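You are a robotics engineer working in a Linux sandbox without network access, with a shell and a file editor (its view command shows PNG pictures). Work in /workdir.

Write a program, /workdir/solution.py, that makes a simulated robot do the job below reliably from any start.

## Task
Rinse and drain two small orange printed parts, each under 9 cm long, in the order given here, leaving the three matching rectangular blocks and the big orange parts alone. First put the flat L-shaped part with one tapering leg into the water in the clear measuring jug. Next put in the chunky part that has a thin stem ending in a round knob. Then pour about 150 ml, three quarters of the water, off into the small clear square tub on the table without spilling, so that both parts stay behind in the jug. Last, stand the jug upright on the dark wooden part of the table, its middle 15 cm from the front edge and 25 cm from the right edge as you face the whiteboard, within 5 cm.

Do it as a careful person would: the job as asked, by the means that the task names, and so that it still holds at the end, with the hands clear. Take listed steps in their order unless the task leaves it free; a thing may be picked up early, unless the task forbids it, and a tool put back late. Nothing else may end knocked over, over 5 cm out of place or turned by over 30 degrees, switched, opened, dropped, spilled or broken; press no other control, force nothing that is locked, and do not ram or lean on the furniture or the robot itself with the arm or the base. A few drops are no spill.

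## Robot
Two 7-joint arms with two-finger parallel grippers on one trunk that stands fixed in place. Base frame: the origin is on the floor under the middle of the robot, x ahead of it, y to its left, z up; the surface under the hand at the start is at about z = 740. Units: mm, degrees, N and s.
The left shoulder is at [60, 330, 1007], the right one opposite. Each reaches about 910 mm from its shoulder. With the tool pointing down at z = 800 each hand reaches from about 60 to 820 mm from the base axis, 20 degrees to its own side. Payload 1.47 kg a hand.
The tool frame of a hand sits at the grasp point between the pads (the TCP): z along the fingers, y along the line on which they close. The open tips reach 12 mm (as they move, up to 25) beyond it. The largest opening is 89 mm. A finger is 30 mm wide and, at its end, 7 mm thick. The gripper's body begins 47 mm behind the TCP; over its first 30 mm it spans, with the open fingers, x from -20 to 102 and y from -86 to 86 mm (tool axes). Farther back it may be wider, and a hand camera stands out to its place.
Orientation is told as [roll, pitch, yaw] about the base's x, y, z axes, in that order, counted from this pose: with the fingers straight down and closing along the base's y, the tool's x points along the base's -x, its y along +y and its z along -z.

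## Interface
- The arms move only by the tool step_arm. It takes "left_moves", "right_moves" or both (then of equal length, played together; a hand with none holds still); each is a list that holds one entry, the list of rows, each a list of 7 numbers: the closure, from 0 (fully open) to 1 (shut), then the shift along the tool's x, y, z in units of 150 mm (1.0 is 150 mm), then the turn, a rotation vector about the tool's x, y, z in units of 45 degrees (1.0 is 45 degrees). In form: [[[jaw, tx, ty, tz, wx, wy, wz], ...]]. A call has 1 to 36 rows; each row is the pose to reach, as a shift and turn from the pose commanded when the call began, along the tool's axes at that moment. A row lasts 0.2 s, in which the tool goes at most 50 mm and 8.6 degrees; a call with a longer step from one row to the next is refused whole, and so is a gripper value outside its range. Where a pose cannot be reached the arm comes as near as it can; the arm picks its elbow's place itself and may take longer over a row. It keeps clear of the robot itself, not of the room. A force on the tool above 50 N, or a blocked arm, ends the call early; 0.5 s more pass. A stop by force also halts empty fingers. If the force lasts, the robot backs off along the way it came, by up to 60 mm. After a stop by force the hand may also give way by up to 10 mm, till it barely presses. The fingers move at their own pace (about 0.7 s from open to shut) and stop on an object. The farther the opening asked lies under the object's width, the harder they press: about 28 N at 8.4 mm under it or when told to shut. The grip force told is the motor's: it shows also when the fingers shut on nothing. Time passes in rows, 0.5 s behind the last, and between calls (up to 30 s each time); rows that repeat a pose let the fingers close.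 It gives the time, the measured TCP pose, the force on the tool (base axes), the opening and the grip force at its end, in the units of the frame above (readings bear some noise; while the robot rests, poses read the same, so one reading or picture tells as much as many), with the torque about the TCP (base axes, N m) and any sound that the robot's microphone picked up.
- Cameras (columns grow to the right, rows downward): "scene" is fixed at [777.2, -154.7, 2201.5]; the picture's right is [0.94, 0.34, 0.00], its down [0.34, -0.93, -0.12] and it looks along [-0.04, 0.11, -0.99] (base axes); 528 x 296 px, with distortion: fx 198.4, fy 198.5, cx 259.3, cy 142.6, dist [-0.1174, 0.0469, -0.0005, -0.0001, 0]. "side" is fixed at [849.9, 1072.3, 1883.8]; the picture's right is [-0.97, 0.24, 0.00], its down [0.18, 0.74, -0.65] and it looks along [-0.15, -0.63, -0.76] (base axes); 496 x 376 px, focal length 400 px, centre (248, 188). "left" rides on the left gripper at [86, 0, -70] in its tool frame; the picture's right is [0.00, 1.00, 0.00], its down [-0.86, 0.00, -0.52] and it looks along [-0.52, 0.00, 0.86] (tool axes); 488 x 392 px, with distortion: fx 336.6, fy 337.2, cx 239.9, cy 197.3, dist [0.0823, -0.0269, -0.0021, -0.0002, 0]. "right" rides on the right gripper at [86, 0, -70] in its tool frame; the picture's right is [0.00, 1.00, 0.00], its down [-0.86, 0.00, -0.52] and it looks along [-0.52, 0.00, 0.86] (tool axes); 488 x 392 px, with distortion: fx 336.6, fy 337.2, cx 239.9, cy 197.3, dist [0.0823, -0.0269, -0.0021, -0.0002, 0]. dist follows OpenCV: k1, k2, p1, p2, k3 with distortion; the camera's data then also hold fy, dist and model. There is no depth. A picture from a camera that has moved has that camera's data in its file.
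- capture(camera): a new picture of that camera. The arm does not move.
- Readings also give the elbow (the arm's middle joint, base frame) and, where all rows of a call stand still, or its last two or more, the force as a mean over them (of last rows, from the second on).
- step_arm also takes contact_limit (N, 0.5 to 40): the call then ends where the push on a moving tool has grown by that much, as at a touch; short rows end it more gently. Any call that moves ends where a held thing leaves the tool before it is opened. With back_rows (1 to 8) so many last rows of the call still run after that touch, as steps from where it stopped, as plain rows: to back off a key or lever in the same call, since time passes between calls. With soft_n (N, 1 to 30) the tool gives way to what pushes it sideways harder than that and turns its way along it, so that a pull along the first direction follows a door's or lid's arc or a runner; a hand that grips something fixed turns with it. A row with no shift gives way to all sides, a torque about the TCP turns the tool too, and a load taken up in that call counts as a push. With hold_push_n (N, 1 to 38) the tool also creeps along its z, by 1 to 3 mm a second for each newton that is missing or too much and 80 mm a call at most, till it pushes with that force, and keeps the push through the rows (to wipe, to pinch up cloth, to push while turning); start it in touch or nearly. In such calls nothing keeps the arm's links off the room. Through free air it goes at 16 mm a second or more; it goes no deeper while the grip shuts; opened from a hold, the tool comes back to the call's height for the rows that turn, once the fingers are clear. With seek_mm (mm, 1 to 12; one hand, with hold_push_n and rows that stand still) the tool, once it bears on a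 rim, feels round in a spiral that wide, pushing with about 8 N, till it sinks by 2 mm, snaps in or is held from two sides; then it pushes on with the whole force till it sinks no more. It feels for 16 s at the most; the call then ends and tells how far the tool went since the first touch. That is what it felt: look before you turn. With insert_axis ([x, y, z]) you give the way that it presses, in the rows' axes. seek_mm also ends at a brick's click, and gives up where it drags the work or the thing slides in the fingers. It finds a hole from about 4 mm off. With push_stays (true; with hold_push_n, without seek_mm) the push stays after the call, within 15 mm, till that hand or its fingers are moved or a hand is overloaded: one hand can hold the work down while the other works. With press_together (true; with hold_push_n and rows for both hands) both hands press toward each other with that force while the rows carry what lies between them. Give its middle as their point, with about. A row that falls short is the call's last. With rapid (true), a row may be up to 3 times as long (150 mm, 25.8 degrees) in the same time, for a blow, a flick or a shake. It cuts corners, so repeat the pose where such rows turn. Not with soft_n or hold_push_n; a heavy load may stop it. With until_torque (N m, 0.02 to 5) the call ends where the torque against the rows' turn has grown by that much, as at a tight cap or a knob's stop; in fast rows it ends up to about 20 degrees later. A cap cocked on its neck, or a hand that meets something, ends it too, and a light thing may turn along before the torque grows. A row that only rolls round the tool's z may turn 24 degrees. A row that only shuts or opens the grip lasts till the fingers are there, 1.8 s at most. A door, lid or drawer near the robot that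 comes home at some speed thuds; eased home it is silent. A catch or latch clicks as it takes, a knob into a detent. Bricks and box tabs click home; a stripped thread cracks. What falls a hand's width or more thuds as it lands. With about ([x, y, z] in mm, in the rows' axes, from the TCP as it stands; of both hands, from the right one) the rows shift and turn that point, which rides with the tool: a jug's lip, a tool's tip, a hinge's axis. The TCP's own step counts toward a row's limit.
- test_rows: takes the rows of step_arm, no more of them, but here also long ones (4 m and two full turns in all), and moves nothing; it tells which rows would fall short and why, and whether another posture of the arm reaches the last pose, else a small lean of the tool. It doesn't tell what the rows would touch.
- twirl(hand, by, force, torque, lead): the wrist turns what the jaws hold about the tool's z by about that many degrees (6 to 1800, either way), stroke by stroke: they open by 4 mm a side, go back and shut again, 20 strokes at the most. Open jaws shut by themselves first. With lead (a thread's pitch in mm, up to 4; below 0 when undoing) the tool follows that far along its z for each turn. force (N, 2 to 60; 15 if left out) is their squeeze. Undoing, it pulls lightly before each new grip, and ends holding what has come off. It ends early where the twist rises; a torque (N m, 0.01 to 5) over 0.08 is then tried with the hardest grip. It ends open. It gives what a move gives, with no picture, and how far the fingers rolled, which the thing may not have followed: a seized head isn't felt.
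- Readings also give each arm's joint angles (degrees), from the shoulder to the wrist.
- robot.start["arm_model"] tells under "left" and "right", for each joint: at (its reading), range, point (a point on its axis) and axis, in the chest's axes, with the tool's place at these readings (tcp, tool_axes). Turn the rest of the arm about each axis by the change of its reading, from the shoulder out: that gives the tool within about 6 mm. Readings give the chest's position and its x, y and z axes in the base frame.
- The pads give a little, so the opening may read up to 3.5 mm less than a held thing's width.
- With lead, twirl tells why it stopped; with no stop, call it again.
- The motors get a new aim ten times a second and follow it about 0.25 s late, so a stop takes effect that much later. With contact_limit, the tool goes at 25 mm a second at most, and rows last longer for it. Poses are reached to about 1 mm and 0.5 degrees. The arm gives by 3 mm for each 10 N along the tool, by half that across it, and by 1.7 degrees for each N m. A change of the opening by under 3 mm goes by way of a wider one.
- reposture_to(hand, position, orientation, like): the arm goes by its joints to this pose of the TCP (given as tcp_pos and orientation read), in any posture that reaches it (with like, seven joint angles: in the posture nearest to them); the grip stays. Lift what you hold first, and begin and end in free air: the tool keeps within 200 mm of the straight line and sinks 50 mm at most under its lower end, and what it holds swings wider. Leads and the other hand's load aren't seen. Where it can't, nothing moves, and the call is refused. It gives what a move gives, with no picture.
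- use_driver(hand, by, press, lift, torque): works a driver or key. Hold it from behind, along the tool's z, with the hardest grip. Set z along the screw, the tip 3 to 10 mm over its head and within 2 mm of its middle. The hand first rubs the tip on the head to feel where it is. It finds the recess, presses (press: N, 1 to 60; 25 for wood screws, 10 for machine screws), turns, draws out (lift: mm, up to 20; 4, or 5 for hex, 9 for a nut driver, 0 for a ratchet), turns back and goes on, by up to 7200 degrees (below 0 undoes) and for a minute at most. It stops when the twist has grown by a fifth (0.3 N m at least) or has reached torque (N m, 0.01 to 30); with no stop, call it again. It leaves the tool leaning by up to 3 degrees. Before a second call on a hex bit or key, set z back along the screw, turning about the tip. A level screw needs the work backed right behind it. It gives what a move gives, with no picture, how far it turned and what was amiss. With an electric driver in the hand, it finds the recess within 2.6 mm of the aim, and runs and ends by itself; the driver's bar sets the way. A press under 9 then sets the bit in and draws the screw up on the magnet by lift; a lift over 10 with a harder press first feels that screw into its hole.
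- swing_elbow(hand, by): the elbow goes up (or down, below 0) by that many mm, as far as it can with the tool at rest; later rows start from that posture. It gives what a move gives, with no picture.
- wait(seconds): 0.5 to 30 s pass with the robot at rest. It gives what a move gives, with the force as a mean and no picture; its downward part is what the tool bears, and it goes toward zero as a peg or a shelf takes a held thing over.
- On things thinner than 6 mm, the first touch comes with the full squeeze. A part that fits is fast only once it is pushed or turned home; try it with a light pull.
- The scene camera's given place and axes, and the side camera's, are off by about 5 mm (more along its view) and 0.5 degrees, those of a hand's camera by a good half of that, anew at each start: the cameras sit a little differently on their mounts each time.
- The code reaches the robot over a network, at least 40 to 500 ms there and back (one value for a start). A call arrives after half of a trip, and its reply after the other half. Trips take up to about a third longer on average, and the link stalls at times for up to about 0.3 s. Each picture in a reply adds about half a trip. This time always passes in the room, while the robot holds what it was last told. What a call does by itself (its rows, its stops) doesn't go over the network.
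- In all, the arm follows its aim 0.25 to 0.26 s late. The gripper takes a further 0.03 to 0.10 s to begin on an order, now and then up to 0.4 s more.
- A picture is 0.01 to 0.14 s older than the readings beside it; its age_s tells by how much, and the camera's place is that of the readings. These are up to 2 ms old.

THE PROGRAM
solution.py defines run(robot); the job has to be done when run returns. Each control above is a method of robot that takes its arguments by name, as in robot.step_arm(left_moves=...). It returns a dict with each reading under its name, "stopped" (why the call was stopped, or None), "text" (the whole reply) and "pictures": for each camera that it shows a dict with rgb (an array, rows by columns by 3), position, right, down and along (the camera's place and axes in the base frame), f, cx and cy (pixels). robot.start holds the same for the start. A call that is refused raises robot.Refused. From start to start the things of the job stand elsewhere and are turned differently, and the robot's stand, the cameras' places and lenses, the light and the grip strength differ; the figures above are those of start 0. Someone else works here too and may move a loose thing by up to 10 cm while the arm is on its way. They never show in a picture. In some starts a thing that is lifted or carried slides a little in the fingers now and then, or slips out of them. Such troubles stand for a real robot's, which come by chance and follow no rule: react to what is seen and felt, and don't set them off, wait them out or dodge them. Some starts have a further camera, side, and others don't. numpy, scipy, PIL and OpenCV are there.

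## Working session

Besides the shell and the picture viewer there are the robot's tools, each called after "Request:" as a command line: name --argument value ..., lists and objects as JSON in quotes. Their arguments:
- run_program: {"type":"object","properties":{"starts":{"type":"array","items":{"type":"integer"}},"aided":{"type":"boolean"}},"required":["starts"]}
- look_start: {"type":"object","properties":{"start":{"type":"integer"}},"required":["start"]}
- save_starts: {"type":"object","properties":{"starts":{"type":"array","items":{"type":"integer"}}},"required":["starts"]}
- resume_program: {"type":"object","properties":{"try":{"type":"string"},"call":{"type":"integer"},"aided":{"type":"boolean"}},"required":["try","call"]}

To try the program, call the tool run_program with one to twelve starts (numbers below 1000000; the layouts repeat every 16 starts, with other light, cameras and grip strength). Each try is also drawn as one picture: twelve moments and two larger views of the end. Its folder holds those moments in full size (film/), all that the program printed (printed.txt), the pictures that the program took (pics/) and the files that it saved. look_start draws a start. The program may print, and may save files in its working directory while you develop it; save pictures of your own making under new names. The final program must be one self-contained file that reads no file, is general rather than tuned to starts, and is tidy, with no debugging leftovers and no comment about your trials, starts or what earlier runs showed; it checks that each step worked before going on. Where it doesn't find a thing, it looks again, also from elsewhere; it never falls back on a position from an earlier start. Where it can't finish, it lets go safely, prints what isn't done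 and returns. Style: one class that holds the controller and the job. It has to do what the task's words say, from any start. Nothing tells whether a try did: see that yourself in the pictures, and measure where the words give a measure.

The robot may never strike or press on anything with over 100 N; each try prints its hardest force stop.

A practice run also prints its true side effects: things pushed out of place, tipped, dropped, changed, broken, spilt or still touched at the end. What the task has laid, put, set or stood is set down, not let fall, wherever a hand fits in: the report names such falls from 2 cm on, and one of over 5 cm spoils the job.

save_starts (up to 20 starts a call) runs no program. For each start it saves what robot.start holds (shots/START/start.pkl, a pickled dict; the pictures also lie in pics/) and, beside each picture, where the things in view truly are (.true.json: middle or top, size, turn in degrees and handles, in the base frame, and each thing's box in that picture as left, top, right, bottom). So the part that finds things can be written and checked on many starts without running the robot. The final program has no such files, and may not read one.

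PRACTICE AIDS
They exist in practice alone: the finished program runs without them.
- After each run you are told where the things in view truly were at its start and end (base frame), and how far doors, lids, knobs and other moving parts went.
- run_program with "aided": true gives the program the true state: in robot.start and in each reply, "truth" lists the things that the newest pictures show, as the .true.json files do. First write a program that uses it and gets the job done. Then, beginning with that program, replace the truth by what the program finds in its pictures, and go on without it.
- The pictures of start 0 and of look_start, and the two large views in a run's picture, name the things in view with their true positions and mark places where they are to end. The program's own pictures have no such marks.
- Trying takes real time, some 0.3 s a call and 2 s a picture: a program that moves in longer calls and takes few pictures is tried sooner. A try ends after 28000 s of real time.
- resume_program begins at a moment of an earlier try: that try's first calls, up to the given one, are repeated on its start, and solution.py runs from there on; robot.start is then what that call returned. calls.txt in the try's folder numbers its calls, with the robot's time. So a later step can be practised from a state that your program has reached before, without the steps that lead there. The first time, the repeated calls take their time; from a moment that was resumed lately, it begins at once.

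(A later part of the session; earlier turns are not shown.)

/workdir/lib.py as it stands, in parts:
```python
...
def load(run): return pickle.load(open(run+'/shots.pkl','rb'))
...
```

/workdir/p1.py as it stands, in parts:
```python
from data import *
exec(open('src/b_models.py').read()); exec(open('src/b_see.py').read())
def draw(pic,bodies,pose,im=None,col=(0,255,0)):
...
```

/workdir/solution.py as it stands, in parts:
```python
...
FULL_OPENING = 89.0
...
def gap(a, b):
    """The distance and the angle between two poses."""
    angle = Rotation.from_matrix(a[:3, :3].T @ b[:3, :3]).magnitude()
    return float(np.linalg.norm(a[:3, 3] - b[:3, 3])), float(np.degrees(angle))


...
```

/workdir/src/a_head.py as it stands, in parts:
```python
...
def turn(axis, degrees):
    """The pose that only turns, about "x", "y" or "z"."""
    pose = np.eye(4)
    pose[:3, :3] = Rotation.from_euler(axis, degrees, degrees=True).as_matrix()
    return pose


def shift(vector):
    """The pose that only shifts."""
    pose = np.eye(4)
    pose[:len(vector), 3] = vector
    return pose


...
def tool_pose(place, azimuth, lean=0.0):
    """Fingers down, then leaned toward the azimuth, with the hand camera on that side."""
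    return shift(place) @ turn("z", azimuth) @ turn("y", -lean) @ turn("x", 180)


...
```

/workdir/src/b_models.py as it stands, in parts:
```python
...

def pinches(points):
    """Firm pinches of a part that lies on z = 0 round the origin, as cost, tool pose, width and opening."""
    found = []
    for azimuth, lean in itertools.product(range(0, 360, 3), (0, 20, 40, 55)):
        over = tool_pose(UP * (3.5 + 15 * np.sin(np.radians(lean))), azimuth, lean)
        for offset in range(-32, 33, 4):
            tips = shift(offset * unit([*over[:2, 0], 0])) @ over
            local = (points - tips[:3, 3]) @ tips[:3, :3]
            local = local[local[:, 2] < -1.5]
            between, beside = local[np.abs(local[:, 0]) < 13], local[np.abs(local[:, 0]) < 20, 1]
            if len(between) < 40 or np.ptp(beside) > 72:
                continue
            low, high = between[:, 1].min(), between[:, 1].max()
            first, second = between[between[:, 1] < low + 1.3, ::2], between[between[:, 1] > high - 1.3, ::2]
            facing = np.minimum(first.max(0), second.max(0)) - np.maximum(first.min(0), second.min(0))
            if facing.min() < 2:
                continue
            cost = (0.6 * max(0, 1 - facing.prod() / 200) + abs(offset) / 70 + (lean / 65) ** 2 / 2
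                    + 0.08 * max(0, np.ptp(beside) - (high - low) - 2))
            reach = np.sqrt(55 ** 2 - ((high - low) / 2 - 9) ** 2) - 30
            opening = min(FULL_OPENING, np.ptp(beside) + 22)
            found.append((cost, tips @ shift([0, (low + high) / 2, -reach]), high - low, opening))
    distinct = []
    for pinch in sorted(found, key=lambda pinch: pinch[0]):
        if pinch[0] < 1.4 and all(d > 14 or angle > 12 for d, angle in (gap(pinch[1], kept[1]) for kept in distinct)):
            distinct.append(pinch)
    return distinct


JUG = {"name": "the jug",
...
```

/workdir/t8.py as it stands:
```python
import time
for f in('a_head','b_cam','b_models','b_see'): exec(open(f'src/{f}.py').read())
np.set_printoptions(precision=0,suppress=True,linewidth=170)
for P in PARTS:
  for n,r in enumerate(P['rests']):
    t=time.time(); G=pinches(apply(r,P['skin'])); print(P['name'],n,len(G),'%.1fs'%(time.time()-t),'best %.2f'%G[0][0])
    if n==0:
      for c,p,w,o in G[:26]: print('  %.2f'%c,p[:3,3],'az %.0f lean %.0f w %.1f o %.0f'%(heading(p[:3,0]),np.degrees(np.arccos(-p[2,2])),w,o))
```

```bash
cd /workdir && python3 - <<'E'
import re
def sub(f,a,b):
    s=open(f).read(); assert s.count(a)==1,(f,a,s.count(a)); open(f,'w').write(s.replace(a,b))
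sub('src/b_models.py','''            cost = (0.6 * max(0, 1 - facing.prod() / 200) + abs(offset) / 70 + (lean / 65) ** 2 / 2
                    + 0.08 * max(0, np.ptp(beside) - (high - low) - 2))''','''            cost = (0.6 * max(0, 1 - facing.prod() / 120) + abs(offset) / 70 + (lean / 65) ** 2 / 2
                    + ((high - low) / 82) ** 4 + 0.08 * max(0, np.ptp(beside) - (high - low) - 2))''')
E
python3 t8.py; python3 - <<'E'
import pickle
for s in range(16):
    st=pickle.load(open(f'/workdir/shots/{s}/start.pkl','rb')); print(s,st['chest position'],list(st['pictures']),st['arm_model']['left']['point'][0],st['arm_model']['left']['point'][1])
E
```

```text
the flat L-shaped part 0 81 2.7s best 0.18
  0.18 [-9.  8. 28.] az 150 lean 0 w 24.1 o 48
  0.18 [-9.  8. 28.] az -30 lean 0 w 24.1 o 48
  0.28 [-5.  6. 32.] az 150 lean 20 w 24.0 o 47
  0.33 [ 12. -12.  31.] az 156 lean 20 w 42.7 o 65
  0.34 [-13.  11.  32.] az -30 lean 20 w 24.5 o 47
  0.43 [  8. -11.  27.] az 153 lean 0 w 42.5 o 64
  0.43 [  8. -11.  27.] az -27 lean 0 w 42.5 o 64
  0.45 [-23.  16.  28.] az 150 lean 0 w 21.9 o 45
  0.45 [-23.  16.  28.] az -30 lean 0 w 21.9 o 45
  0.48 [ 18. -16.  31.] az 153 lean 40 w 42.5 o 64
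  0.51 [-19.  14.  32.] az 150 lean 20 w 21.7 o 45
  0.52 [ 12. -13.  31.] az -24 lean 20 w 42.3 o 65
  0.53 [ 11. -12.  31.] az 144 lean 20 w 43.6 o 66
  0.56 [-27.  19.  32.] az -30 lean 20 w 22.3 o 45
  0.58 [ 19. -16.  29.] az 156 lean 55 w 42.4 o 64
  0.59 [ 15. -16.  32.] az 108 lean 40 w 35.7 o 60
  0.59 [12. -7. 31.] az 120 lean 20 w 39.1 o 63
  0.61 [ 16. -20.  30.] az 105 lean 55 w 35.4 o 58
  0.68 [ 15. -22.  31.] az 102 lean 20 w 35.5 o 59
  0.70 [-3. -6. 31.] az -24 lean 20 w 42.8 o 65
  0.71 [ 5. -9. 31.] az -27 lean 40 w 42.5 o 64
  0.72 [10. -4. 27.] az 117 lean 0 w 39.0 o 65
  0.72 [10. -4. 27.] az -63 lean 0 w 39.0 o 65
  0.76 [ 17. -14.  27.] az -15 lean 0 w 44.2 o 68
  0.77 [ 8. -9. 27.] az -42 lean 0 w 43.8 o 66
  0.77 [ 8. -9. 27.] az 138 lean 0 w 43.8 o 66
the flat L-shaped part 1 58 2.5s best 0.00
the flat L-shaped part 2 69 2.1s best 0.00
the flat L-shaped part 3 47 1.3s best 0.00
the flat L-shaped part 4 83 1.7s best 0.18
the chunky part with the knob 0 152 4.6s best 0.10
  0.10 [-6. -0. 27.] az -87 lean 0 w 45.8 o 68
  0.10 [-6. -0. 27.] az 93 lean 0 w 45.8 o 68
  0.14 [-5. -8. 30.] az 90 lean 20 w 45.6 o 68
  0.15 [-4. -7. 30.] az 75 lean 20 w 46.5 o 68
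  0.16 [-4. -3. 27.] az -99 lean 0 w 46.5 o 69
  0.16 [-5. -9. 30.] az 102 lean 20 w 47.8 o 70
  0.20 [-5.  4. 30.] az -90 lean 20 w 45.6 o 68
  0.22 [-4. -7. 27.] az 78 lean 0 w 46.6 o 69
  0.25 [-20. -13.  32.] az 0 lean 40 w 17.4 o 39
  0.27 [-2.  0. 30.] az -102 lean 20 w 46.6 o 69
  0.28 [-23. -14.  32.] az 6 lean 20 w 19.4 o 42
  0.28 [ -5. -15.  31.] az 90 lean 40 w 45.6 o 68
  0.29 [ -5. -14.  31.] az 75 lean 40 w 46.5 o 68
  0.29 [ -4. -16.  31.] az 105 lean 40 w 46.5 o 68
  0.33 [ -5. -16.  27.] az -87 lean 0 w 46.0 o 68
  0.33 [ -5. -16.  27.] az 93 lean 0 w 46.0 o 68
  0.33 [-6. -6. 30.] az -78 lean 20 w 47.8 o 71
  0.34 [-24. -13.  28.] az 0 lean 0 w 17.4 o 39
  0.34 [-24. -13.  28.] az 180 lean 0 w 17.4 o 39
  0.36 [-20. -13.  30.] az 3 lean 55 w 18.9 o 41
  0.37 [ -5. -24.  30.] az 90 lean 20 w 45.6 o 68
  0.38 [ -8. -23.  30.] az 75 lean 20 w 46.5 o 68
  0.38 [ -2. -25.  30.] az 102 lean 20 w 46.6 o 69
  0.39 [ -6. -19.  27.] az -99 lean 0 w 46.5 o 69
  0.39 [-34. -11.  32.] az -6 lean 20 w 18.3 o 41
  0.40 [-5.  7. 31.] az -90 lean 40 w 45.6 o 68
the chunky part with the knob 1 140 4.7s best 0.01
the chunky part with the knob 2 44 2.4s best 0.01
the chunky part with the knob 3 116 3.8s best 0.06
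the chunky part with the knob 4 124 4.6s best 0.10
0 [-0.0, 0.0, 1007.1] ['scene', 'right', 'left', 'side'] [60.0, 330.0, 0.0] [60.0, 330.0, 0.0]
1 [0.1, 0.0, 1007.0] ['scene', 'right', 'left', 'side'] [60.0, 330.0, 0.0] [60.0, 330.0, 0.0]
2 [-0.0, 0.0, 1007.1] ['scene', 'right', 'left', 'side'] [60.0, 330.0, 0.0] [60.0, 330.0, 0.0]
3 [0.0, 0.0, 1007.0] ['scene', 'right', 'left', 'side'] [60.0, 330.0, 0.0] [60.0, 330.0, 0.0]
4 [-0.2, -0.0, 1007.0] ['scene', 'right', 'left', 'side'] [60.0, 330.0, 0.0] [60.0, 330.0, 0.0]
5 [-0.1, -0.1, 1007.1] ['scene', 'right', 'left', 'side'] [60.0, 330.0, 0.0] [60.0, 330.0, 0.0]
6 [-0.1, 0.0, 1007.0] ['scene', 'right', 'left', 'side'] [60.0, 330.0, 0.0] [60.0, 330.0, 0.0]
7 [-0.1, 0.1, 1007.1] ['scene', 'right', 'left', 'side'] [60.0, 330.0, 0.0] [60.0, 330.0, 0.0]
8 [0.1, 0.2, 1006.9] ['scene', 'right', 'left', 'side'] [60.0, 330.0, 0.0] [60.0, 330.0, 0.0]
9 [0.2, 0.0, 1006.8] ['scene', 'right', 'left', 'side'] [60.0, 330.0, 0.0] [60.0, 330.0, 0.0]
10 [0.0, -0.1, 1006.9] ['scene', 'right', 'left', 'side'] [60.0, 330.0, 0.0] [60.0, 330.0, 0.0]
11 [-0.0, -0.3, 1007.0] ['scene', 'right', 'left', 'side'] [60.0, 330.0, 0.0] [60.0, 330.0, 0.0]
12 [0.1, 0.1, 1007.2] ['scene', 'right', 'left', 'side'] [60.0, 330.0, 0.0] [60.0, 330.0, 0.0]
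13 [-0.1, 0.0, 1006.8] ['scene', 'right', 'left', 'side'] [60.0, 330.0, 0.0] [60.0, 330.0, 0.0]
14 [-0.1, -0.2, 1007.0] ['scene', 'right', 'left', 'side'] [60.0, 330.0, 0.0] [60.0, 330.0, 0.0]
15 [-0.0, 0.1, 1007.1] ['scene', 'right', 'left', 'side'] [60.0, 330.0, 0.0] [60.0, 330.0, 0.0]
```

```bash
cd /workdir && python3 - <<'E'
s=open('src/b_models.py').read()
a=s.index('def pinches'); b=s.index('JUG = {')
s=s[:a]+'''def pinches(points):
    """Firm pinches of a part that lies on z = 0 round the origin, as cost, tool pose, width and opening."""
    found = []
    for azimuth, lean in itertools.product(range(0, 360, 3), (0, 20, 40, 55)):
        level = points @ turn("z", azimuth)[:3, :3]
        for offset in range(-32, 33, 4):
            tips = turn("z", azimuth) @ tool_pose([offset, 0, 3.5 + 15 * np.sin(np.radians(lean))], 0, lean)
            x, _, z = ((points - tips[:3, 3]) @ tips[:3, :3]).T
            between, beside = level[(z < -1.5) & (np.abs(x) < 13)], level[(z < -1.5) & (np.abs(x) < 20), 1]
            if len(between) < 40 or np.ptp(beside) > 72:
                continue
            low, high = between[:, 1].min(), between[:, 1].max()
            first, second = between[between[:, 1] < low + 1.3, ::2], between[between[:, 1] > high - 1.3, ::2]
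            facing = np.minimum(first.max(0), second.max(0)) - np.maximum(first.min(0), second.min(0))
            if facing.min() < 2:
                continue
            cost = (0.6 * (1 - np.minimum(facing / 11, 1).prod()) + abs(offset) / 70 + (lean / 92) ** 2
                    + ((high - low) / 82) ** 4 + 0.08 * max(0, np.ptp(beside) - (high - low) - 2))
            finger_reach = np.sqrt(55 ** 2 - ((high - low) / 2 - 9) ** 2) - 30
            opening = min(FULL_OPENING, np.ptp(beside) + 22)
            found.append((cost, tips @ shift([0, -(low + high) / 2, -finger_reach]), high - low, opening))
    distinct = []
    for pinch in sorted(found, key=lambda pinch: pinch[0]):
        if pinch[0] < 1.4 and all(d > 14 or angle > 16 for d, angle in (gap(pinch[1], kept[1]) for kept in distinct)):
            distinct.append(pinch)
    return distinct


'''+s[b:]
open('src/b_models.py','w').write(s)
E
sed -i 's/G\[:26\]/G[:18]/' t8.py; python3 t8.py
```

```text
the flat L-shaped part 0 52 3.2s best 0.37
  0.37 [-9.  8. 28.] az 150 lean 0 w 24.1 o 48
  0.37 [-9.  8. 28.] az -30 lean 0 w 24.1 o 48
  0.42 [ 12. -13.  31.] az 153 lean 20 w 42.5 o 64
  0.43 [  8. -11.  27.] az 153 lean 0 w 42.5 o 64
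  0.43 [  8. -11.  27.] az -27 lean 0 w 42.5 o 64
  0.47 [-5.  6. 32.] az 150 lean 20 w 24.0 o 47
  0.53 [-9.  9. 32.] az -33 lean 20 w 25.1 o 48
  0.55 [ 15. -14.  31.] az 156 lean 40 w 42.5 o 64
  0.60 [  8. -11.  31.] az -27 lean 20 w 42.5 o 64
  0.60 [-23.  16.  28.] az 150 lean 0 w 21.9 o 45
  0.60 [-23.  16.  28.] az -30 lean 0 w 21.9 o 45
  0.70 [-19.  14.  32.] az 150 lean 20 w 21.7 o 45
  0.72 [ 15. -22.  31.] az 102 lean 20 w 35.5 o 59
  0.73 [10. -4. 27.] az 117 lean 0 w 39.0 o 65
  0.73 [10. -4. 27.] az -63 lean 0 w 39.0 o 65
  0.73 [ 18. -16.  29.] az 150 lean 55 w 43.0 o 65
  0.73 [-23.  17.  32.] az -30 lean 20 w 22.9 o 45
  0.79 [ 5. -9. 31.] az -27 lean 40 w 42.5 o 64
the flat L-shaped part 1 38 3.4s best 0.00
the flat L-shaped part 2 47 3.4s best 0.00
the flat L-shaped part 3 28 3.2s best 0.00
the flat L-shaped part 4 52 3.2s best 0.37
the chunky part with the knob 0 106 4.9s best 0.14
  0.14 [-5. -8. 30.] az 90 lean 20 w 45.6 o 68
  0.16 [-5. -4. 27.] az -87 lean 0 w 46.0 o 68
  0.16 [-5. -4. 27.] az 93 lean 0 w 46.0 o 68
  0.24 [-5.  4. 30.] az -90 lean 20 w 45.6 o 68
  0.25 [-20. -13.  32.] az 0 lean 40 w 17.4 o 39
  0.28 [ -5. -15.  31.] az 90 lean 40 w 45.6 o 68
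  0.34 [-29. -13.  32.] az 0 lean 20 w 17.4 o 39
  0.34 [-24. -13.  28.] az 0 lean 0 w 17.4 o 39
  0.34 [-24. -13.  28.] az 180 lean 0 w 17.4 o 39
  0.37 [ -5. -24.  30.] az 90 lean 20 w 45.6 o 68
  0.38 [ -5. -20.  27.] az 90 lean 0 w 45.6 o 68
  0.38 [ -5. -20.  27.] az -90 lean 0 w 45.6 o 68
  0.43 [ -5. -12.  30.] az -90 lean 20 w 45.6 o 68
  0.44 [-5.  7. 31.] az -90 lean 40 w 45.6 o 68
  0.45 [-19. -13.  32.] az 180 lean 20 w 17.4 o 39
  0.46 [ -4. -20.  29.] az 96 lean 55 w 46.3 o 68
  0.48 [-36. -13.  32.] az 0 lean 40 w 17.4 o 39
  0.49 [-3. -3. 27.] az 75 lean 0 w 46.5 o 68
the chunky part with the knob 1 60 4.1s best 0.06
the chunky part with the knob 2 35 3.9s best 0.01
the chunky part with the knob 3 59 3.8s best 0.07
the chunky part with the knob 4 79 4.8s best 0.14
```

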